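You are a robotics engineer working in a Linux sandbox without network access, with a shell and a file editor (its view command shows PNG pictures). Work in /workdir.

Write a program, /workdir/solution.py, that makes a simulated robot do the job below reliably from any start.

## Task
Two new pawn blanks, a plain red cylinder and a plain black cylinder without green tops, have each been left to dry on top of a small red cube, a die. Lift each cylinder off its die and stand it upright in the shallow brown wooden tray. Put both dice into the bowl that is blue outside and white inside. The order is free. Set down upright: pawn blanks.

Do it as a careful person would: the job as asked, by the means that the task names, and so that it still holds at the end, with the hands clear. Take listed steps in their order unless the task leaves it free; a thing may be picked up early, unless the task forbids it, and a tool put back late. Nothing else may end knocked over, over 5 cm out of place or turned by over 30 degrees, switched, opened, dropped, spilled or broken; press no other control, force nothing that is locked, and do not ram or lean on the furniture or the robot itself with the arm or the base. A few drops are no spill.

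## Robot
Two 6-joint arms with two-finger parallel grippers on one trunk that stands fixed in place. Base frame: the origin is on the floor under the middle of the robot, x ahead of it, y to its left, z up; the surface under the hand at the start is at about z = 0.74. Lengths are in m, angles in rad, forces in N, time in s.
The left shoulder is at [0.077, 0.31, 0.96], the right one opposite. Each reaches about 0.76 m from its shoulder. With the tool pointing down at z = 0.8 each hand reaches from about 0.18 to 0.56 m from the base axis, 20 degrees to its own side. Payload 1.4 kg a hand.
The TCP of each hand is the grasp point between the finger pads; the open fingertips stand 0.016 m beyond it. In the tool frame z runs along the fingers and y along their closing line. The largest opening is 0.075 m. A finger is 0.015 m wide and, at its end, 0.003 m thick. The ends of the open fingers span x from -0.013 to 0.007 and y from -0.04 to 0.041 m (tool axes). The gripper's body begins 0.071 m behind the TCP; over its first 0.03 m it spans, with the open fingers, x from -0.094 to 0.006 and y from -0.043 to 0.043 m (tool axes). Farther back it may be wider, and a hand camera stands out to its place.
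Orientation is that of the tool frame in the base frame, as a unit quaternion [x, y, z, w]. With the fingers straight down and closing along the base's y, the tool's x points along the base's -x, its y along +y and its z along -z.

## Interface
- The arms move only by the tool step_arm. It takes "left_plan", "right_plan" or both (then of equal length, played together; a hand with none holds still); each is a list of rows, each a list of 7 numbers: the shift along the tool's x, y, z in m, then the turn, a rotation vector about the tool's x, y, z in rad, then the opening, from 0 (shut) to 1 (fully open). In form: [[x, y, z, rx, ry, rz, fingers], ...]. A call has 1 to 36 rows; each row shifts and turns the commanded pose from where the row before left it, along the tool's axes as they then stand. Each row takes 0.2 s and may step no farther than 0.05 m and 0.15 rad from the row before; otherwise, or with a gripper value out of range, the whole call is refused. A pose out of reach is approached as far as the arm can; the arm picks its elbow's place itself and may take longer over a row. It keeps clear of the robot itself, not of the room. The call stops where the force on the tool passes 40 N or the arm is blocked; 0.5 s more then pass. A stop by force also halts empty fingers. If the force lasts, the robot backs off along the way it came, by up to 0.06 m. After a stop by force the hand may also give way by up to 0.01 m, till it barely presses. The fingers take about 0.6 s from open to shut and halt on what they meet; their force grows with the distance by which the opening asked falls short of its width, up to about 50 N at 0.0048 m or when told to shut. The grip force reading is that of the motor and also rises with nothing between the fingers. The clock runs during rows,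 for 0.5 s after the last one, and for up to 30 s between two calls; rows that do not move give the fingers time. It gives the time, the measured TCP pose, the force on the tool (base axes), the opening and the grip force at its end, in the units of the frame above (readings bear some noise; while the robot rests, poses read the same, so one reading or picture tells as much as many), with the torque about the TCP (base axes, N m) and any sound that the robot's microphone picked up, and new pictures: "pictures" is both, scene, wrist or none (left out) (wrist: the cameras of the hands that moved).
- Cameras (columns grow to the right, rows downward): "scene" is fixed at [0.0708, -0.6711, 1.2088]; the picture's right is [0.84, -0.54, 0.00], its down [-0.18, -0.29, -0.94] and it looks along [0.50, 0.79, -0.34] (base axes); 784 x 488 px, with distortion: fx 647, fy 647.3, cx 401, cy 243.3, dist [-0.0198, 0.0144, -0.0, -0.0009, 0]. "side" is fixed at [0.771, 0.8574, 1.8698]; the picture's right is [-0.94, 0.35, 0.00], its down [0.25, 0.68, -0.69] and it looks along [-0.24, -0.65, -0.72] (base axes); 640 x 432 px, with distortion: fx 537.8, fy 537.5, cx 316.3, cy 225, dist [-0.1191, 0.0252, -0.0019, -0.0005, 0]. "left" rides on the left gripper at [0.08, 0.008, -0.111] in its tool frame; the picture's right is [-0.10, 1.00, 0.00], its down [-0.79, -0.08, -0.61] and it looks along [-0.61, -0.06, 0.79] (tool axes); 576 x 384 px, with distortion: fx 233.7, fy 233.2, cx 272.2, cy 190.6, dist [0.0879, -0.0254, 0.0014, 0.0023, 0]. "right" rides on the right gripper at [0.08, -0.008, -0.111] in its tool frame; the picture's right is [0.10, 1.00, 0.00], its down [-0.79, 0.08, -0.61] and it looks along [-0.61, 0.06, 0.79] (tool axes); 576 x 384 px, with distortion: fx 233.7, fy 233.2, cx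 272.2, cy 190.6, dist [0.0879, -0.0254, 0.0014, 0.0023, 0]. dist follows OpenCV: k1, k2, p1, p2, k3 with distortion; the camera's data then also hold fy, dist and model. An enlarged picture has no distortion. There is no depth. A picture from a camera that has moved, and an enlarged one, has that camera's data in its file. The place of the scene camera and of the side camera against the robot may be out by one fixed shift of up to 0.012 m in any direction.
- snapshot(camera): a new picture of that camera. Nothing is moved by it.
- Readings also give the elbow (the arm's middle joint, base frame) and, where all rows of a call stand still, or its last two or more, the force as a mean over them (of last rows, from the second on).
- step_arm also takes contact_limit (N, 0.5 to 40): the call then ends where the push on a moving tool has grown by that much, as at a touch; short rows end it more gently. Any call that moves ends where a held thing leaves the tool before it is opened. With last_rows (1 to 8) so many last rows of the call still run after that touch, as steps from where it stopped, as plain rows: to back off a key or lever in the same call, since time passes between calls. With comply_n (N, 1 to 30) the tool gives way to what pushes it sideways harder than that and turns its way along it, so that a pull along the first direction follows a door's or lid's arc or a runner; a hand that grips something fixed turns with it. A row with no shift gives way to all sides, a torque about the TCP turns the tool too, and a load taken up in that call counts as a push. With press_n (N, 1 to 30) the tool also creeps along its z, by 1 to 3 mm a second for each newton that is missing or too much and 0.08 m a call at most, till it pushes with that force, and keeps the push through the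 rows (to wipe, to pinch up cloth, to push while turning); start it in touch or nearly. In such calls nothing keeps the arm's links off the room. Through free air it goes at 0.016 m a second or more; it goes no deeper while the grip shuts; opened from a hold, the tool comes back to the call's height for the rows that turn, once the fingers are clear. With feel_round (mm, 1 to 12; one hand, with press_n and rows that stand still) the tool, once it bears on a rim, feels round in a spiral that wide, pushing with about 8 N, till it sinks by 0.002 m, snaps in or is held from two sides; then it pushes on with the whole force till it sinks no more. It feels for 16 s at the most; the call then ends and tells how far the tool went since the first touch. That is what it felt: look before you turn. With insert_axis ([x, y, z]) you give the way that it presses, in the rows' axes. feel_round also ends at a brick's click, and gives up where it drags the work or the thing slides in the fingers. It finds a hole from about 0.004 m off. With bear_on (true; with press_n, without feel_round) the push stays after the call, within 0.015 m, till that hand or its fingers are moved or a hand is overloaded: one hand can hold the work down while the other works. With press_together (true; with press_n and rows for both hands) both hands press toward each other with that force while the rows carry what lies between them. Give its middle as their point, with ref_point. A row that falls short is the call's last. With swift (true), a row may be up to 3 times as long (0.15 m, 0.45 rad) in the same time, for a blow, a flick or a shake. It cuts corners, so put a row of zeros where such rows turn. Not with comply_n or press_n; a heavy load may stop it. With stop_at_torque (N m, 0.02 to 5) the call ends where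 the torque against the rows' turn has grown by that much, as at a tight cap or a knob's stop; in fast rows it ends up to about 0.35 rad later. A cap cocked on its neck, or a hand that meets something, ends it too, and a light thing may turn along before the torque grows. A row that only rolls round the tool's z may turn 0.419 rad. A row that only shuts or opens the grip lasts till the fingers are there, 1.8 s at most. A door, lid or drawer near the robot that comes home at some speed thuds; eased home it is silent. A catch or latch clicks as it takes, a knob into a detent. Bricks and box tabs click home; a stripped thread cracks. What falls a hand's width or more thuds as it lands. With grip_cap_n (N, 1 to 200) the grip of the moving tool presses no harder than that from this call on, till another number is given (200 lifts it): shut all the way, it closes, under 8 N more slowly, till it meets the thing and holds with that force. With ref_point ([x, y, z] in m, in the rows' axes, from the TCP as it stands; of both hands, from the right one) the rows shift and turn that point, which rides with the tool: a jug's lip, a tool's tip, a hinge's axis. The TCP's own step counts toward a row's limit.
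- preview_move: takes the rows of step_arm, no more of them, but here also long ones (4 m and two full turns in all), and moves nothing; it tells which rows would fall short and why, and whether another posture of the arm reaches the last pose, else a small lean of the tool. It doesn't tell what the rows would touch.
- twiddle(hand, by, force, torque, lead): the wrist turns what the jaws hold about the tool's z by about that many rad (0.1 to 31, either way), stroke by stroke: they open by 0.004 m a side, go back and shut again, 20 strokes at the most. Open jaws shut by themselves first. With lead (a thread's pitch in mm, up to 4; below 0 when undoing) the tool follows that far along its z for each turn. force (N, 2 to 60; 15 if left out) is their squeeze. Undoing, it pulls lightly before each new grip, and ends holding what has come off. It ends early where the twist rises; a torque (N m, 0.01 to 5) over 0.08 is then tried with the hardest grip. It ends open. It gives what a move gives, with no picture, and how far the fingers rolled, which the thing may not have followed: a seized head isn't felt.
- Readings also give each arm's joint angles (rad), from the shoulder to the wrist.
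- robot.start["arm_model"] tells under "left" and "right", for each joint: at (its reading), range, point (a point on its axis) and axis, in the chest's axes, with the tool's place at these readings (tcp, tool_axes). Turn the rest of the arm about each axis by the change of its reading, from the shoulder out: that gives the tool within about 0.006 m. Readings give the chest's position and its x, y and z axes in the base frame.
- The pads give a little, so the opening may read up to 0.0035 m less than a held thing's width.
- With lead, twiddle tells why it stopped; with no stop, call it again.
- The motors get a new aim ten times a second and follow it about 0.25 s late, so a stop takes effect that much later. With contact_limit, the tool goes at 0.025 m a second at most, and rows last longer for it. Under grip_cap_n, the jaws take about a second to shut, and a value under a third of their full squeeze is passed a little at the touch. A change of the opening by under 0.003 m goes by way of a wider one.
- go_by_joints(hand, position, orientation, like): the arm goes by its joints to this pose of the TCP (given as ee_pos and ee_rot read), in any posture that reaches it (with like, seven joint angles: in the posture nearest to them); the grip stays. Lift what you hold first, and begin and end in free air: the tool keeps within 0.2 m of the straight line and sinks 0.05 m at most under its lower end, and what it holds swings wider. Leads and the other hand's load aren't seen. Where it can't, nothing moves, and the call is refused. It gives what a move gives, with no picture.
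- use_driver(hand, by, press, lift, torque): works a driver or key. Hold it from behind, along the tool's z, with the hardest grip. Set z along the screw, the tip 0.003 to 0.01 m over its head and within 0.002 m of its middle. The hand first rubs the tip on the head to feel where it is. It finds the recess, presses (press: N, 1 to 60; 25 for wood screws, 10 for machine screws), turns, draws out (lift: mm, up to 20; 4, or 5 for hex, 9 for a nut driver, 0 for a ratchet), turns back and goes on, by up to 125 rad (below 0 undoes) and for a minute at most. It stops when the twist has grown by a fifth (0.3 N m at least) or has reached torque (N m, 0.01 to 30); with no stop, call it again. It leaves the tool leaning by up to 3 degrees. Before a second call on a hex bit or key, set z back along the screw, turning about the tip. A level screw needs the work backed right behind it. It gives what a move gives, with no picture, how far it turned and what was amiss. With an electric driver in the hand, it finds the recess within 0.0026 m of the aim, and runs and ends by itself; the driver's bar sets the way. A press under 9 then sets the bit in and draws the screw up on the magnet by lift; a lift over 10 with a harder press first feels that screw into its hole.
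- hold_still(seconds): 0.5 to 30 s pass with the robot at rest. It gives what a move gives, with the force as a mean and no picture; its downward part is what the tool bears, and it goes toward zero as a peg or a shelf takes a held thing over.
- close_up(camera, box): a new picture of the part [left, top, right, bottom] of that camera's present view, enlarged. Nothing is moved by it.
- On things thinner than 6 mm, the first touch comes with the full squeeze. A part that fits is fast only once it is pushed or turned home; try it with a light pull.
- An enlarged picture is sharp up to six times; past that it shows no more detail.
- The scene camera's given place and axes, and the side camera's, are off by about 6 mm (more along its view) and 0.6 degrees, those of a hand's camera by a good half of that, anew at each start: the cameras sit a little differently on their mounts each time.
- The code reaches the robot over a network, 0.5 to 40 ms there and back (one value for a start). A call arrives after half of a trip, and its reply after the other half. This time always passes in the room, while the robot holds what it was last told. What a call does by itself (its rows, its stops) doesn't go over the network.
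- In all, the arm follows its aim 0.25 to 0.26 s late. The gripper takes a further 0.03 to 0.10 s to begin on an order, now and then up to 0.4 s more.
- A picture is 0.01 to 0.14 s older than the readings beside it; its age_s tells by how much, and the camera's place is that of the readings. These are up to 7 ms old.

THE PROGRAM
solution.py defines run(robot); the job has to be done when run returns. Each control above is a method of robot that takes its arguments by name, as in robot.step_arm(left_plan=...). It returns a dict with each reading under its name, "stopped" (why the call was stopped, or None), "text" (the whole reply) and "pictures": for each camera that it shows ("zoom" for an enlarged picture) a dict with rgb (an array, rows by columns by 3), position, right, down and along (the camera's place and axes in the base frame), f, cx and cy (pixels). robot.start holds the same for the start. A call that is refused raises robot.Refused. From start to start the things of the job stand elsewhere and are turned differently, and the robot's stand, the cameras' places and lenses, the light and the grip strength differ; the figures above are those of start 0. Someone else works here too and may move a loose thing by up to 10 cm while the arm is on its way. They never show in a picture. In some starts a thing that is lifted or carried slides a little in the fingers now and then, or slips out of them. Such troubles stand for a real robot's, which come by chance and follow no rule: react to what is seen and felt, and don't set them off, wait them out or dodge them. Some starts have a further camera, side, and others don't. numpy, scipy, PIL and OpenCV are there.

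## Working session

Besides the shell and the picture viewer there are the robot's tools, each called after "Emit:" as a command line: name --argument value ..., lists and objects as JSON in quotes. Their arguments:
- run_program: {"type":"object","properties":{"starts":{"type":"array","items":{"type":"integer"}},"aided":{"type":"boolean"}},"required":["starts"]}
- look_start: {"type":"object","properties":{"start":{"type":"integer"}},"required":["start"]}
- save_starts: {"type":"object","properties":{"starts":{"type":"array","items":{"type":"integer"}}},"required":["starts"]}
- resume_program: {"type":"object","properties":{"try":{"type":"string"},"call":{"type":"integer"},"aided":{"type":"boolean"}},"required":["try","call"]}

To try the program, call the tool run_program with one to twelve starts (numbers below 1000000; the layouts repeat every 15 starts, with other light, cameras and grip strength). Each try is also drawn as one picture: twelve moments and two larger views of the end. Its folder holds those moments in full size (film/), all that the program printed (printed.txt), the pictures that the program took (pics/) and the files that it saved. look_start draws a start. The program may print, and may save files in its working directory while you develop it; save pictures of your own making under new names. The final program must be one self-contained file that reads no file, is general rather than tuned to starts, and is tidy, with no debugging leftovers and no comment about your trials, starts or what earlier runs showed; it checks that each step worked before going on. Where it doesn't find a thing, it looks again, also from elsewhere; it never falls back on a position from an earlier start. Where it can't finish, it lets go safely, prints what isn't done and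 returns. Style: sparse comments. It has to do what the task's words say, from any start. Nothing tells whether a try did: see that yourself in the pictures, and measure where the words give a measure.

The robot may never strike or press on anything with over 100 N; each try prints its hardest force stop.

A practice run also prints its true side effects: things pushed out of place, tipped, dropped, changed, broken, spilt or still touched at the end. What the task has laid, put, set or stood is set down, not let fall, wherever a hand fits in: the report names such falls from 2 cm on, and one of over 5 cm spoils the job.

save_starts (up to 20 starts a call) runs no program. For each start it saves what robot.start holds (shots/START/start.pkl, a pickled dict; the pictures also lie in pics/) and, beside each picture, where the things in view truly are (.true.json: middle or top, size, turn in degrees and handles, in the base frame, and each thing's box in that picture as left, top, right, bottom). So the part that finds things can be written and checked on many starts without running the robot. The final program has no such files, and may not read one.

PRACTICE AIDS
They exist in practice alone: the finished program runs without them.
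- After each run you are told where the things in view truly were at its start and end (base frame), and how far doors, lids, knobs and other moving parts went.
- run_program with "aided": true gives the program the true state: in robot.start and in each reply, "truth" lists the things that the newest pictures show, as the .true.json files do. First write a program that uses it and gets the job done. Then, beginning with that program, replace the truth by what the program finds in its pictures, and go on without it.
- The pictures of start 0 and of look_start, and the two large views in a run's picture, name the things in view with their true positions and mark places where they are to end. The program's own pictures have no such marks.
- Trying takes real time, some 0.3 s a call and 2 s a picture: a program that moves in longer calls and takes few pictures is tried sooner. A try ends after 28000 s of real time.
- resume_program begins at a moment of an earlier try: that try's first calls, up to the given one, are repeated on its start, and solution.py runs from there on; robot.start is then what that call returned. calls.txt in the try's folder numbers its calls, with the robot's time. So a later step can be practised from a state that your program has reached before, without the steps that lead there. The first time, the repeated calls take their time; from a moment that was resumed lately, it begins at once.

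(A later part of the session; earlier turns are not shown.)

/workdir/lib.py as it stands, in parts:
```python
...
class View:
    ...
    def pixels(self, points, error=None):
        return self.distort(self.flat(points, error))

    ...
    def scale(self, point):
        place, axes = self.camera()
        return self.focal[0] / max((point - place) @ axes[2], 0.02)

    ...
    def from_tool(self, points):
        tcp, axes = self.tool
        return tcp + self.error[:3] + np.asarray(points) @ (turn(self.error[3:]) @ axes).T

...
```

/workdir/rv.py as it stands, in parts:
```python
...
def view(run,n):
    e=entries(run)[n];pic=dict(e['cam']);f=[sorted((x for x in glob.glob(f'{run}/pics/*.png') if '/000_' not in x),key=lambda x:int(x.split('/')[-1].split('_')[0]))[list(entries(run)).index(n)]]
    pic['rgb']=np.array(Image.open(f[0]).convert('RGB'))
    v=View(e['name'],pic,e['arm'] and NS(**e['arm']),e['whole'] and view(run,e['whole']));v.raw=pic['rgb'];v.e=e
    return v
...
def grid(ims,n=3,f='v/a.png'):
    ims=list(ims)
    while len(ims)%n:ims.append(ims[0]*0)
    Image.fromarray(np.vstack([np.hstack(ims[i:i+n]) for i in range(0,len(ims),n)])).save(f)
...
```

```bash
cd /workdir && cut -c1-170 runs/012_start12/dev.txt | sed 's/  */ /g' | grep -v "examine\|refine\|GRASP" | sed -n 5,200p
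```

```text
 7 4.7 count 7 0 0.00
 9 4.7 scan 7 left bowl(651,-89,-9)q0.83 tray(664,152,44)q0.95 stacked-r(475,100,89)q0.86 stacked-b(476,-49,87)q0.77 d[ 0.7 -1.0 -0.2] w[ 3.8 -0.6 -0.3]
 10 8.7 move l 9 to [454.9 100.6 865.0] [-25.7 20.0] off [1.5 1.5 0.4] F [-5.5 0.7 0.1]
 11 8.7 scan 11 left tray(670,153,44)q0.97 stacked-b(480,-50,5)q0.87 stacked-r(478,100,-6)q0.85 d[-0.5 -0.7 -0.1] w[ 3.7 -0.4 -0.3]
 13 11.2 move l 4 to [474.2 102.0 819.5] [-25.6 36.0] off [-0.0 -0.4 -0.7] F [ 0.3 -0.4 3.0]
 16 12.6 move l 2 to [473.0 102.4 785.5] [-25.6 36.0] off [-1.4 -0.5 -1.4] F [-0.6 0.3 2.5]
 19 13.5 move l 1 to [472.6 102.0 780.5] [-25.6 36.0] off [-1.1 0.2 -1.4] F [-0.5 0.8 2.8]
 20 15.0 fingers 0 w 17.3 moved [-0.3 0.1 -0.9]
 21 16.7 move l 2 to [471.2 102.3 808.2] [-25.6 36.0] off [ 0.0 1.1 -0.3] F [-0.9 0.2 -3.9]
 23 16.7 TRUE-EST [ 2.4 0.1 -1.0] d[ 0.5 -0.4 -2.5] w[ 3.7 -0.2 -0.2]
 23 16.7 in hand 23 fill 0.87 met 0.90/1 w 17.3 middle [-0.9 0.4 10.3] change [-0.8 0.4 -0.2] upright 37.1 change 1.3
 23 16.7 DELIVER 1.0 tray standing (array([692.2, 174.3, 745.0]), -11, 40) 0.0s
 24 19.0 move l 8 to [655.5 181.2 810.0] [-11.3 40.1] off [-2.3 0.3 -0.3] F [-11.1 1.6 0.4]
 26 19.0 TRUE-EST [-3.9 -1.8 0.4] d[ 0.3 -0.2 -1.3] w[ 3.3 -0.2 -0.2]
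 26 19.0 in hand 26 fill 0.92 met 0.68/1 w 17.3 middle [-3.4 0.0 15.3] change [-2.4 -0.3 5.0] upright 42.7 change 5.6
 26 19.0 scan 25 left tray(673,151,44)q0.94 d[-0.7 0.2 -2.2] w[ 3.6 0.4 -0.1]
 26 19.0 DELIVER 0.6 tray standing (array([704.2, 164.0, 745.0]), -12, 43) 0.0s
 27 20.4 move l 3 to [691.6 166.6 794.6] [-11.9 42.7] off [2.0 0.8 2.1] F [-15.8 2.9 1.7]
 28 21.1 move l 1 to [691.6 166.6 794.6] [-11.9 42.7] off [ 0.1 1.6 -3.2] F [-0.2 0.5 -2.4]
 30 21.1 TRUE-EST [-0.2 -0.4 -2.2] d[-0.6 0.2 -1.8] w[ 3.5 0.4 -0.1]
 30 21.1 in hand 30 fill 0.90 met 0.60/1 w 17.3 middle [-2.6 0.1 13.6] change [ 0.7 0.1 -1.7] upright 39.9 change -2.9
 31 22.9 move l 2 to [692.5 164.3 776.3] [-11.9 42.7] off [-0.1 0.7 1.5] F [ 1.7 -0.3 1.9]
 33 25.7 anchor moved [1.4 0.7 1.8] 0.7s
 33 25.7 press moved [ 1.4 0.7 -9.6] F [-7.2 1.9 3.1]
 33 25.7 touch rel. expected [ 1.3 1.4 -0.2] d[-0.1 1.2 -4.0] w[ 3.6 0.8 -0.1]
 36 27.2 fingers 0.032 w 32.2 moved [-1.2 0.2 -1.8]
 37 28.7 move l 1 to [693.8 165.7 808.1] [-12.0 43.4] off [-1.1 0.6 -1.9] F [ 5.9 -0.6 -2.3]
 38 29.8 move l 1 to [692.7 166.3 865.0] [-11.9 43.0] off [-0.4 0.1 -1.5] F [-3.7 0.4 -2.3]
 39 31.4 move l 5 to [608.0 175.6 910.2] [-12.0 26.0] off [1.8 2.4 2.4] F [12.1 -1.7 2.6]
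 40 31.4 scan 40 left bowl(657,-91,-9)q0.67 tray(672,149,44)q0.94 standing-r(704,163,-5)q0.99 d[-0.6 0.8 -2.2] w[ 3.9 0.5 -0.6]
 42 35.8 move l 11 to [460.1 -43.9 865.0] [-39.8 20.0] off [-0.7 -1.0 -0.2] F [-1.2 2.9 -0.1]
 43 35.8 scan 43 left bowl(653,-90,-2)q0.73 stacked-b(477,-50,-2)q0.82 d[ 0.5 0.6 -2.2] w[ 3.2 -0.8 -0.4]
 45 38.0 move l 3 to [473.1 -46.9 819.5] [-40.0 36.0] off [-0.5 -0.1 2.5] F [ 0.5 -0.5 2.9]
 48 39.5 move l 2 to [473.0 -46.2 785.5] [-40.0 36.0] off [-1.9 2.4 -0.1] F [ 0.1 -0.1 1.6]
 51 40.3 move l 1 to [473.0 -46.3 780.5] [-40.0 36.0] off [-1.5 1.5 0.0] F [-5.1 4.1 1.7]
 52 41.0 move l 1 to [473.0 -46.3 779.5] [-40.0 36.0] off [-2.5 0.4 -1.3] F [-0.4 1.5 1.0]
 53 41.7 move l 1 to [473.0 -46.3 779.5] [-40.0 36.0] off [-1.3 1.0 -1.9] F [-2.2 1.1 0.0]
 54 42.5 move l 1 to [473.0 -46.3 779.5] [-40.0 36.0] off [ 1.6 -2.4 2.5] F [-1.4 1.5 0.4]
 55 43.4 move l 1 to [473.0 -46.3 779.5] [-40.0 36.0] off [-1.6 1.3 -1.8] F [-0.4 0.6 1.0]
 56 45.1 fingers 0 w 17.3 moved [-0.8 0.7 -1.0]
 57 46.6 move l 2 to [470.6 -44.4 806.7] [-40.0 36.0] off [-0.5 0.4 -2.5] F [ 1.3 -1.7 -2.5]
 59 46.6 TRUE-EST [ 2.1 0.3 -1.4] d[ 0.6 -0.3 -3.4] w[ 4.0 -0.6 -0.4]
 59 46.6 in hand 59 fill 0.86 met 0.82/1 w 17.3 middle [-3.4 0.4 10.3] change [-1.7 0.4 0.4] upright 37.5 change 2.0
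 59 46.6 DELIVER 1.2 tray standing (array([660.8, 138.4, 745.0]), -30, 38) 0.0s
 60 49.4 move l 10 to [626.9 157.6 810.0] [-30.1 37.5] off [-1.3 0.5 -0.1] F [-5.3 1.9 -0.4]
 62 49.4 TRUE-EST [-0.3 0.4 -0.4] d[ 0.4 -0.2 -2.0] w[ 3.6 -0.5 -0.4]
 62 49.4 in hand 62 fill 0.88 met 0.79/1 w 17.3 middle [-4.6 0.3 13.3] change [-1.2 -0.1 3.0] upright 40.5 change 3.0
 62 49.4 scan 61 left bowl(653,-86,-1)q0.74 tray(673,148,43)q0.93 standing-r(703,161,-1)q0.94 d[ 0.1 -0.6 -2.8] w[ 3.7 -0.1 -0.4]
 62 49.4 DELIVER 1.3 tray standing (array([669.1, 128.5, 745.0]), -16, 40) 0.0s
 63 50.8 move l 3 to [657.3 131.5 792.8] [-15.7 40.5] off [ 0.3 -1.5 0.3] F [-12.2 4.2 1.1]
 64 51.5 move l 1 to [657.3 131.5 792.8] [-15.7 40.5] off [-1.2 0.4 -0.8] F [-4.8 0.2 0.5]
 66 51.5 TRUE-EST [-2.2 -0.7 -0.6] d[ 0.1 -0.4 -2.1] w[ 3.5 -0.1 -0.4]
 66 51.5 in hand 66 fill 0.90 met 0.77/1 w 17.3 middle [-5.2 0.1 13.5] change [-0.5 -0.1 0.2] upright 41.3 change 0.8
 67 52.8 move l 2 to [657.5 132.4 774.7] [-15.7 40.5] off [-1.4 -0.7 0.8] F [ 0.7 -0.2 1.4]
 69 55.7 anchor moved [ 0.4 -0.1 1.2] 0.7s
 69 55.7 press moved [ 2.7 -0.7 -8.7] F [-1.6 0.5 2.9]
 69 55.7 touch rel. expected [ 1.3 -1.4 0.1] d[-0.5 -1.0 -2.9] w[ 3.6 0.3 -0.4]
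 72 57.4 fingers 0.032 w 32.2 moved [-0.1 -0.3 0.0]
 73 58.9 move l 1 to [658.9 131.0 806.8] [-15.8 41.1] off [-0.1 0.0 -5.0] F [ 5.3 -1.6 -3.1]
 74 60.0 move l 1 to [658.8 131.0 865.0] [-15.8 40.8] off [ 0.2 -0.5 -3.9] F [-7.6 1.5 -1.7]
 75 61.5 move l 5 to [584.1 143.7 915.1] [-15.8 23.0] off [ 1.3 -0.8 4.6] F [-7.6 3.3 -1.2]
 76 61.5 scan 76 left bowl(656,-90,0)q0.62 tray(672,150,44)q0.96 standing-r(703,163,9)q0.98 standing-b(670,128,2)q0.97 d[-0.3 0.5 -0.5] w[ 3.9 0.2 -0.8]
 79 66.4 move l 16 to [ 300.0 460.0 1000.0] [17.2 2.9] off [-0.9 1.5 2.9] F [-0.8 -0.9 -3.7]
 80 71.1 move r 21 to [468.0 71.0 865.0] [85.5 26.0] off [-1.8 -0.6 -6.3] F [-10.9 -8.7 -1.7]
 81 71.1 scan 81 right tray(681,170,44)q0.81 standing-b(678,149,17)q0.91 die(483,123,1)q0.61 standing-r(712,183,7)q0.95 d[ 1.6 1.7 -4.3] w[-6.5 3.9 0.5]
 83 75.3 move r 12 to [472.3 113.9 800.9] [ 0.1 30.0] off [-1.1 -1.3 -0.7] F [-1.7 -2.7 0.6]
 85 75.3 SETBACK the die is not where it was
 86 80.9 move r 22 to [ 300.0 -460.0 1000.0] [-17.2 2.9] off [-1.4 -0.5 -0.8] F [-4.6 4.5 -4.0]
 87 84.2 move l 14 to [448.2 118.5 933.7] [-24.0 5.0] off [-0.8 -1.7 0.3] F [-4.8 2.2 -1.8]
 89 84.2 scan 88 left die(550,73,-21)q0.89 die(478,-49,2)q0.68 d[ 0.0 0.8 -2.0] w[ 3.2 -0.0 -0.7]
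 90 88.7 move l 14 to [ 300.0 460.0 1000.0] [17.2 2.9] off [-0.7 -1.3 -0.2] F [-3.7 -2.1 -2.2]
 91 93.4 move r 21 to [532.9 48.5 865.0] [69.0 26.0] off [ 1.4 -1.0 2.6] F [-13.2 -8.1 -0.8]
 93 93.4 scan 92 right tray(681,167,44)q0.94 standing-b(678,146,18)q0.91 die(553,86,68)q0.59 d[ 0.4 1.2 -11.4] w[-6.0 4.5 0.5]
 95 95.5 move r 2 to [544.6 74.9 800.9] [69.4 30.0] off [ -5.0 -4.5 -17.1] F [ 7.3 4.2 -0.4]
 98 97.2 move r 2 to [546.5 79.1 766.9] [69.4 30.0] off [-0.2 0.2 -2.5] F [0.3 0.3 0.2]
101 98.0 move r 1 to [547.0 80.4 761.9] [69.4 30.0] off [-0.2 -0.8 -0.6] F [-6.4 -5.1 1.1]
102 99.5 fingers 0 w 15.0 moved [0.2 0.6 0.7]
103 101.2 move r 2 to [547.1 80.1 792.0] [69.4 30.0] off [3.1 0.8 7.1] F [-8.4 -5.3 -0.3]
105 101.2 TRUE-EST [ -2.7 -12.7 -2.0] d[ 1.3 -0.4 -6.9] w[-5.6 3.9 0.4]
105 101.2 in hand 105 fill 0.76 met 0.93/1 w 15.0 middle [ 1.4 0.3 14.3] change [ 1.1 0.3 -0.8] upright 33.0 change 3.2
105 101.2 DELIVER 1.8 bowl die (array([665.2, -87.0, 748.0]), 19, 33) 0.1s
106 104.0 move r 8 to [640.2 -96.1 854.0] [19.4 33.0] off [-1.9 -2.8 -2.2] F [ 1.6 0.0 -1.3]
108 104.0 TRUE-EST [-4.2 -1.8 -5.9] d[ 0.8 -0.2 -4.2] w[-5.1 3.5 0.3]
108 104.0 in hand 108 fill 0.69 met 0.62/1 w 15.0 middle [ 2.2 0.3 13.6] change [ 0.8 0.0 -0.7] upright 32.8 change -0.2
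108 104.0 count 107 0 0.00
108 104.0 scan 107 right bowl(658,-92,-2)q0.86 tray(676,151,45)q0.78 standing-b(673,130,-1)q0.61 d[ 0.9 4.3 -12.3] w[-2.2 3.4 -0.5]
108 104.0 DELIVER 1.9 bowl die (array([667.3, -88.5, 748.0]), 19, 36) 0.1s
109 105.9 move r 3 to [661.6 -90.8 794.4] [19.2 36.0] off [-2.0 -1.7 -2.1] F [-7.6 -1.9 0.7]
110 106.6 move r 1 to [661.6 -90.8 794.4] [19.2 36.0] off [-2.1 -0.5 -2.4] F [ 0.2 0.0 -0.4]
112 106.6 TRUE-EST [-3.7 -9.0 1.1] d[ 0.8 3.7 -10.7] w[-2.1 3.3 -0.4]
112 106.6 in hand 112 fill 0.66 met 0.89/1 w 15.0 middle [ 2.5 0.4 12.7] change [ 0.3 0.1 -0.8] upright 38.6 change 5.8
113 108.1 move r 2 to [662.8 -87.2 775.8] [19.2 36.0] off [ 1.1 -1.3 1.2] F [ 0.8 -0.8 1.8]
115 111.0 anchor moved [ 0.9 -0.7 2.4] 0.8s
115 111.0 press moved [ 0.4 0.1 -9.2] F [-4.3 -1.5 3.8]
115 111.0 touch rel. expected [ 1.4 -1.2 0.0] d[ 0.5 1.9 -11.5] w[-2.3 3.5 -0.5]
118 112.6 fingers 0.032 w 32.0 moved [-0.4 -1.8 -1.0]
119 114.2 move r 1 to [664.3 -88.5 807.8] [19.2 36.2] off [-1.1 -0.1 -2.0] F [ 5.2 1.7 -1.2]
120 115.3 move r 1 to [657.5 -90.5 865.0] [19.1 35.8] off [-1.6 -1.4 -5.0] F [ 2.5 0.6 -1.6]
121 116.8 move r 5 to [ 583.4 -109.0 914.5] [19.3 23.0] off [-2.3 -1.2 -1.6] F [-9.1 -3.9 -3.1]
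123 116.8 count 123 1 0.78
123 116.8 scan 122 right bowl(658,-87,13)q0.93 tray(677,154,43)q0.75 die(666,-86,0)q0.00 standing-b(673,133,-11)q0.73 standing-r(708,166,6)q0.95 d[ 0.4 -0.7 -9.6] w[-1.8 
124 119.7 move r 7 to [458.4 -42.7 865.0] [ 1.8 20.0] off [ 0.1 1.4 -0.2] F [2.9 0.7 0.0]
125 119.7 scan 125 right tray(675,154,42)q0.82 die(479,-45,-3)q0.76 standing-b(671,134,-11)q0.73 standing-r(706,167,2)q0.48 d[ 1.5 -0.5 -4.8] w[-2.9 2.6 -1.0]
127 122.2 move r 3 to [473.0 -43.3 800.9] [-1.4 30.0] off [-3.0 0.6 0.6] F [ 1.5 -0.8 1.9]
130 123.6 move r 2 to [472.3 -42.7 766.9] [-1.4 30.0] off [-2.3 -1.1 -2.2] F [-2.6 -1.7 2.4]
133 124.5 move r 1 to [473.8 -43.6 761.9] [-1.4 30.0] off [ 0.5 -0.2 -1.2] F [-6.7 -4.4 1.7]
134 126.1 fingers 0 w 15.0 moved [-0.0 0.5 0.1]
135 127.6 move r 2 to [474.2 -43.3 790.7] [-1.4 30.0] off [ 0.3 -0.9 -1.0] F [ 0.2 -0.4 -2.2]
137 127.6 TRUE-EST [-2.0 -5.4 -2.4] d[-0.1 -2.0 -3.8] w[-2.9 2.6 -0.8]
137 127.6 in hand 137 fill 0.73 met 0.96/1 w 15.0 middle [ 0.1 0.2 14.1] change [-1.1 0.2 0.3] upright 32.7 change 2.5
137 127.6 DELIVER 9.0 bowl die (array([643.9, -91.8, 763.0]), 20, 30) 0.3s
138 130.2 move r 7 to [ 618.5 -101.0 854.0] [19.6 30.0] off [-2.7 -4.7 -4.9] F [-4.5 -0.6 -0.4]
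140 130.2 TRUE-EST [-3.8 -2.1 -5.6] d[-0.1 -0.9 -1.8] w[-2.5 2.2 -0.7]
140 130.2 in hand 140 fill 0.72 met 0.97/1 w 15.0 middle [-0.3 0.4 14.5] change [-0.4 0.2 0.3] upright 33.3 change 0.7
141 130.2 count 141 1 0.77
141 130.2 scan 139 right bowl(658,-90,1)q0.86 tray(675,153,45)q0.75 die(666,-87,0)q0.00 standing-b(673,133,6)q0.58 d[ 0.1 2.4 -11.0] w[-2.0 3.2 -0.4]
141 130.2 DELIVER 9.0 bowl die (array([643.4, -94.6, 763.0]), 19, 30) 0.3s
142 132.1 move r 3 to [636.5 -97.5 809.5] [19.4 30.0] off [ 0.5 -1.6 0.3] F [-15.2 -3.8 -0.8]
143 132.8 move r 1 to [636.5 -97.5 809.5] [19.4 30.0] off [-0.8 0.2 0.8] F [0.4 1.1 0.4]
145 132.8 TRUE-EST [-4.9 -7.6 2.2] d[ 0.1 2.1 -9.6] w[-1.9 3.1 -0.4]
145 132.8 in hand 145 fill 0.69 met 0.63/1 w 15.0 middle [ 0.2 0.2 14.2] change [ 0.5 -0.1 -0.3] upright 34.9 change 1.5
146 134.6 move r 2 to [637.5 -96.3 783.6] [19.4 30.0] off [-1.4 -0.1 -0.8] F [-1.1 -0.9 0.0]
146 134.6 touch rel. expected [-1.4 -0.1 -0.8] d[ -0.2 1.6 -10.0] w[-1.8 3.0 -0.4]
149 136.2 fingers 0.032 w 32.0 moved [-0.7 -0.5 -1.9]
150 137.8 move r 1 to [636.1 -96.4 822.8] [19.5 29.7] off [ 1.4 -0.6 4.4] F [-7.3 -1.5 -1.6]
151 138.9 move r 1 to [630.0 -99.6 865.0] [19.5 30.0] off [-1.1 -2.4 -3.8] F [-6.6 -2.0 -2.5]
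152 140.4 move r 5 to [ 565.5 -113.8 918.9] [19.5 20.0] off [-2.6 -2.7 -1.0] F [ 4.1 0.8 -1.1]
154 140.4 count 154 2 1.53
154 140.4 scan 153 right bowl(657,-87,-8)q0.92 tray(677,155,43)q0.73 die(652,-90,0)q0.00 die(652,-90,0)q0.00 standing-b(673,134,4)q0.58 standing-r(708,168,3)q0.48 d[ 0.3 
155 144.5 move r 16 to [ 300.0 -460.0 1000.0] [-17.2 2.9] off [0.5 1.4 0.2] F [-3.6 2.3 -4.1]
156 148.0 move l 15 to [589.2 167.1 915.1] [-13.2 23.0] off [-2.6 0.4 -0.2] F [-13.5 3.5 -3.3]
157 148.0 scan 157 left bowl(657,-88,-2)q0.57 tray(674,152,44)q0.97 standing-b(671,131,7)q0.99 standing-r(705,165,-1)q0.98 d[ 1.2 2.8 -1.2] w[ 3.8 0.1 -0.8]
160 152.1 move l 15 to [ 300.0 460.0 1000.0] [17.2 2.9] off [-1.0 -0.6 -3.1] F [-1.6 -1.7 -4.4]
160 152.1 END
```

```bash
cd /workdir && cat > inh.py <<'E'
import sys
from rv import *
r='runs/'+sys.argv[1];ims=[]
for n in map(int,sys.argv[2:]):
    v=view(r,n);w=view(r,v.e['whole']);im=cv2.resize(v.raw,(576,384))
    # warp into a fixed window of the whole picture's undistorted plane
    tool=v.from_tool([[0,0,0.008]])
    c=v.pixels(tool)[0];s=v.scale(tool[0]);h=0.024*s
    M=np.array([[160/h,0,160-c[0]*160/h],[0,160/h,160-c[1]*160/h]]);im=cv2.warpAffine(v.raw,M,(320,320))
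    for k in range(0,320,40):cv2.line(im,(0,k),(8,k),(0,255,0));cv2.line(im,(312,k),(320,k),(0,255,0))
    cv2.putText(im,str(n),(4,20),0,.7,(0,255,255),2);ims.append(im)
grid(ims,min(len(ims),6))
E
python3 inh.py 012_start12 23 26 30 59 62 66
```

```text
(no output)
```

View /workdir/v/a.png

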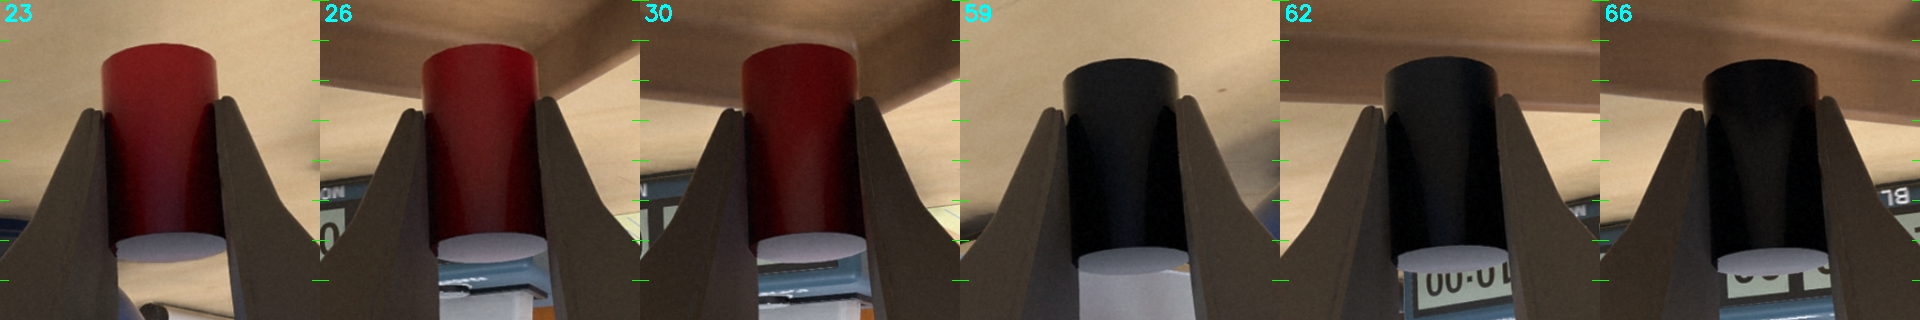

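```bash
cd /workdir && wc -l parts/* && cat parts/a_head.py parts/b_arm.py
```

```text
   68 parts/a_head.py
  170 parts/b_arm.py
  182 parts/c_view.py
  186 parts/d_fit.py
  210 parts/e_world.py
  192 parts/f_plan.py
  399 parts/g_job.py
   84 parts/x_aided1.py
  134 parts/x_dev.py
   39 parts/x_exp.py
 1664 total
"""Stand two pawn blanks in the tray and put the dice they stood on into the bowl."""
from contextlib import suppress

import cv2
import numpy as np
from scipy.linalg import block_diag
from scipy.optimize import least_squares
from scipy.spatial.transform import Rotation

TABLE = 0.74
UP = np.array([0.0, 0.0, 1.0])
DEG = np.pi / 180
BLUR = 0.35

DIE = 0.016
PAWN_RADIUS, PAWN_LENGTH = 0.009, 0.0293
TRAY_HALF, TRAY_HEIGHT, TRAY_WALL, TRAY_FLOOR = np.array([0.075, 0.05]), 0.022, 0.007, 0.005
BOWL_OUTSIDE = [(0.036, 0.008), (0.052, 0.018), (0.064, 0.032), (0.0715, 0.048), (0.0745, 0.066), (0.0735, 0.068)]
BOWL_INSIDE = [(0.032, 0.008), (0.049, 0.02), (0.061, 0.034), (0.068, 0.049), (0.071, 0.068)]
BOWL_RADIUS, BOWL_HEIGHT = 0.075, 0.068

FULL_OPENING, RELEASE_OPENING = 0.075, 0.032
TRAVEL_HEIGHT = TABLE + 0.125
LEAST_SPARE, WRIST_LIMIT = 0.008, 1.7
# Sections of a finger along the tool's z: z, front x, back x, thickness.
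FINGER = [(0.017, -0.006, 0.005, 0.003), (0.0, -0.022, 0.007, 0.007), (-0.025, -0.048, 0.009, 0.014),
          (-0.04, -0.066, 0.01, 0.02), (-0.05, -0.094, 0.011, 0.023), (-0.065, -0.094, 0.011, 0.023)]
FINGERTIP = np.array([0.0058, 0.0019, 0.0152])


class Setback(Exception):
    """A step did not work out; look again and plan anew."""


def turn(vector):
    return Rotation.from_rotvec(vector).as_matrix()


def turn_of(matrix):
    return Rotation.from_matrix(matrix).as_rotvec()


def wrap(angle, period=2 * np.pi):
    return (angle + period / 2) % period - period / 2


def about(axis, angle):
    c, s = np.cos(angle), np.sin(angle)
    i, j = (axis + 1) % 3, (axis + 2) % 3
    m = np.eye(3)
    m[i, i], m[i, j], m[j, i], m[j, j] = c, -s, s, c
    return m


def tool_axes(heading, tilt):
    """Fingers closing level, and leaning by tilt from straight down toward heading."""
    return about(2, heading) @ about(1, np.pi - tilt)


def attitude(axes):
    """The heading and tilt of a tool's axes."""
    heading = np.arctan2(-axes[0, 1], axes[1, 1])
    return heading, np.arctan2(axes[:, 2] @ level(heading), -axes[2, 2])


def level(heading):
    return np.array([np.cos(heading), np.sin(heading), 0.0])


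def camera_of(picture):
    return np.array(picture["position"]), np.array([picture["right"], picture["down"], picture["along"]])


class Linkage:
    """Closed-form kinematics; joints are yaw, three pitches, side swing and roll."""

    def __init__(self, model, chest):
        base, shoulder, _, elbow, wrist, swing, _ = np.array(model["point"]) + chest
        x, _, z = np.array(model["tool_axes"])
        tcp = model["tcp"] + chest
        out = np.array(model["axis"][5])
        knuckle = swing + out * (out @ (wrist - swing))
        self.base = np.array([base[0], base[1], shoulder[2]])
        self.inset = np.linalg.norm(shoulder - self.base)
        self.upper = np.linalg.norm(elbow - shoulder)
        self.fore = np.linalg.norm(wrist - elbow)
        self.neck = np.linalg.norm(knuckle - wrist)
        self.hand = np.array([x @ (tcp - knuckle), 0.0, z @ (tcp - knuckle)])

    def pose(self, q):
        pitch = np.cumsum(q[1:4])
        links = np.array([self.upper, self.fore, self.neck])
        plane = about(2, q[0])
        axes = plane @ about(1, pitch[2]) @ about(0, q[4]) @ about(2, q[5])
        knuckle = plane @ [self.inset + links @ np.sin(pitch), 0.0, links @ np.cos(pitch)]
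        return self.base + knuckle + axes @ self.hand, axes

    def solve(self, position, axes):
        """The joints, and how much length the stretched arm has to spare."""
        knuckle = position - axes @ self.hand - self.base
        yaw = np.arctan2(knuckle[1], knuckle[0])
        m = about(2, -yaw) @ axes
        pitch = np.arctan2(m[0, 2], m[2, 2]) % (2 * np.pi)
        out = np.hypot(*knuckle[:2]) - self.inset - self.neck * np.sin(pitch)
        up = knuckle[2] - self.neck * np.cos(pitch)
        span = np.hypot(out, up)
        bend = np.arccos(np.clip((span**2 - self.upper**2 - self.fore**2) / (2 * self.upper * self.fore), -1, 1))
        lift = np.arctan2(out, up) - np.arctan2(self.fore * np.sin(bend), self.upper + self.fore * np.cos(bend))
        q = np.array([yaw, lift, bend, pitch - lift - bend, -np.arcsin(m[1, 2]), np.arctan2(m[1, 0], m[1, 1])])
        return q, self.upper + self.fore - span

    def spare(self, position, axes):
        q, spare = self.solve(position, axes)
        allowed = abs(q[0]) < 1.5 and q[1] > -0.9 and q[2] < 2.5 and -1.2 < q[3] < WRIST_LIMIT
        return spare if allowed and abs(q[4]) < 1.3 and abs(q[5]) < 1.95 else -1.0

    def bearing(self, position):
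        return np.arctan2(position[1] - self.base[1], position[0] - self.base[0])


class Arm:
    """Moves one arm in the world frame; error is the shift and turn of the true tool from its reading."""

    PLAY = np.array([0.003, 0.0125, 0.008, 0.0065, 0.004, 0.004])
    DOUBT = np.array([0.008, 0.008, 0.006, 3 * DEG, 3 * DEG, 3 * DEG])
    MEMORY = np.array([1.5, 1.5, 1.5, 8.0, 8.0, 8.0])

    def __init__(self, robot, side):
        self.robot, self.side = robot, side
        self.sign = 1 if side == "left" else -1
        model, chest = robot.start["arm_model"][side], np.array(robot.start["chest position"])
        self.links = Linkage(model, chest)
        self.command = position, axes = model["tcp"] + chest, Rotation.from_matrix(np.transpose(model["tool_axes"])).as_matrix()
        self.senses = np.array([-self.sign, 1, 1, 1, -self.sign, -self.sign])
        self.zero = self.links.solve(position, axes)[0] - self.senses * np.delete(model["at"], 2)
        place, frame = camera_of(robot.start["pictures"][side])
        self.camera = (place - position) @ axes, frame @ axes
        self.error, self.covariance = np.zeros(6), np.diag(self.DOUBT**2)
        self.mount, self.calibrated = np.zeros(3), False
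        self.opening = FULL_OPENING
        self.read(robot.start)
        self.last_look = self.joints

    def read(self, reply):
        self.angles, self.width = reply[self.side + "_joint angles"], reply[self.side + "_gripper_width"]
        self.joints = self.zero + self.senses * np.delete(self.angles, 2)
        self.reading = self.links.pose(self.joints)

    def read_picture(self, picture):
        """Take the tool's pose from the hand camera's, and let the known error fade as the joints travel."""
        place, axes = camera_of(picture)
        axes = Rotation.from_matrix(axes.T @ self.camera[1]).as_matrix()
        self.reading = place - axes @ self.camera[0], axes
        keep = np.exp(-np.linalg.norm(self.joints - self.last_look) / self.MEMORY)
        self.error = self.error * keep
        self.covariance = self.covariance * np.outer(keep, keep) + np.diag((1 - keep**2) * self.DOUBT**2)
        self.last_look = self.joints

    @property
    def pose(self):
        return self.reading[0] + self.error[:3], turn(self.error[3:]) @ self.reading[1]

    def as_read(self, position, axes):
        return position - self.error[:3], turn(-self.error[3:]) @ axes

    def spare(self, position, axes):
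        return self.links.spare(*self.as_read(position, axes))

    def within_reach(self, position, axes):
        """The pose, drawn in where the arm is too short and tilted on where the wrist cannot bend so far."""
        back = level(self.links.bearing(position))
        for _ in range(100):
            joints, spare = self.links.solve(*self.as_read(position, axes))
            if joints[3] > WRIST_LIMIT + 0.02:
                axes = axes @ about(1, -0.02)
            elif spare < LEAST_SPARE:
                position = position - 0.002 * back
            else:
                break
        return position, axes

    def anchor(self):
        """Command the very pose that the arm is in: it stops pushing, and rows count from a known pose again."""
        self.command = position, axes = self.reading
        with suppress(self.robot.Refused):
            self.read(self.robot.go_by_joints(hand=self.side, position=position.tolist(), like=list(self.angles),
                                              orientation=Rotation.from_matrix(axes).as_quat().tolist()))

    def play(self, rows, **options):
        for first in range(0, len(rows), 36):
            plan = [[*map(float, row[:6]), float(row[6] / FULL_OPENING)] for row in rows[first:first + 36]]
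            try:
                reply = self.robot.step_arm(**{self.side + "_plan": plan}, **options)
                self.read(reply)
                trouble = reply["stopped"] or "out of reach" in reply["text"] and "out of reach"
            except self.robot.Refused as refusal:
                trouble = str(refusal)
            if trouble:
                self.anchor()
                raise Setback(f"the {self.side} arm stopped short ({trouble})")

    def move(self, *poses, pace=0.03, opening=None):
        """Straight lines through the poses; the last is overshot by what joint friction will hold back."""
        self.opening = opening or self.opening
        *poses, goal = [self.as_read(*pose) for pose in poses]
        joints, aim = self.joints, self.links.solve(*goal)[0]
        for pose in poses:
            passed = self.links.solve(*pose)[0]
            joints = np.clip(joints, passed - self.PLAY, passed + self.PLAY)
        poses.append(self.links.pose(aim + self.PLAY * np.sign(aim - joints) * (np.abs(aim - joints) > 0.0015)))
        rows = []
        for position, axes in poses:
            here, now = self.command
            shift, spin = position - here, turn_of(now.T @ axes)
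            count = int(max(np.linalg.norm(shift) / pace, np.linalg.norm(spin) / min(0.14, 5 * pace))) + 1
            for _ in range(count):
                rows.append([*(now.T @ shift / count), *(spin / count), self.opening])
                now = now @ turn(spin / count)
            self.command = position, axes
        self.play(rows)
        if np.linalg.norm(self.reading[0] - goal[0]) > 0.022:
            self.anchor()
            raise Setback(f"the {self.side} arm is held back")

    def settle(self, position, axes, within=0.0013, tries=4):
        for _ in range(tries):
            if np.linalg.norm(self.pose[0] - position) < within:
                break
            self.move((position, axes), pace=0.008)

    def touch_down(self, seconds=1.6):
        """Sink until the hand or its load bears on something, then stop pressing."""
        self.play([[0] * 6 + [self.opening]] * round(seconds / 0.2), press_n=1, insert_axis=(-UP @ self.command[1]).tolist())
        self.anchor()

    def fingers(self, *openings):
        self.opening = openings[-1]
        self.play([[0] * 6 + [opening] for opening in openings])
```

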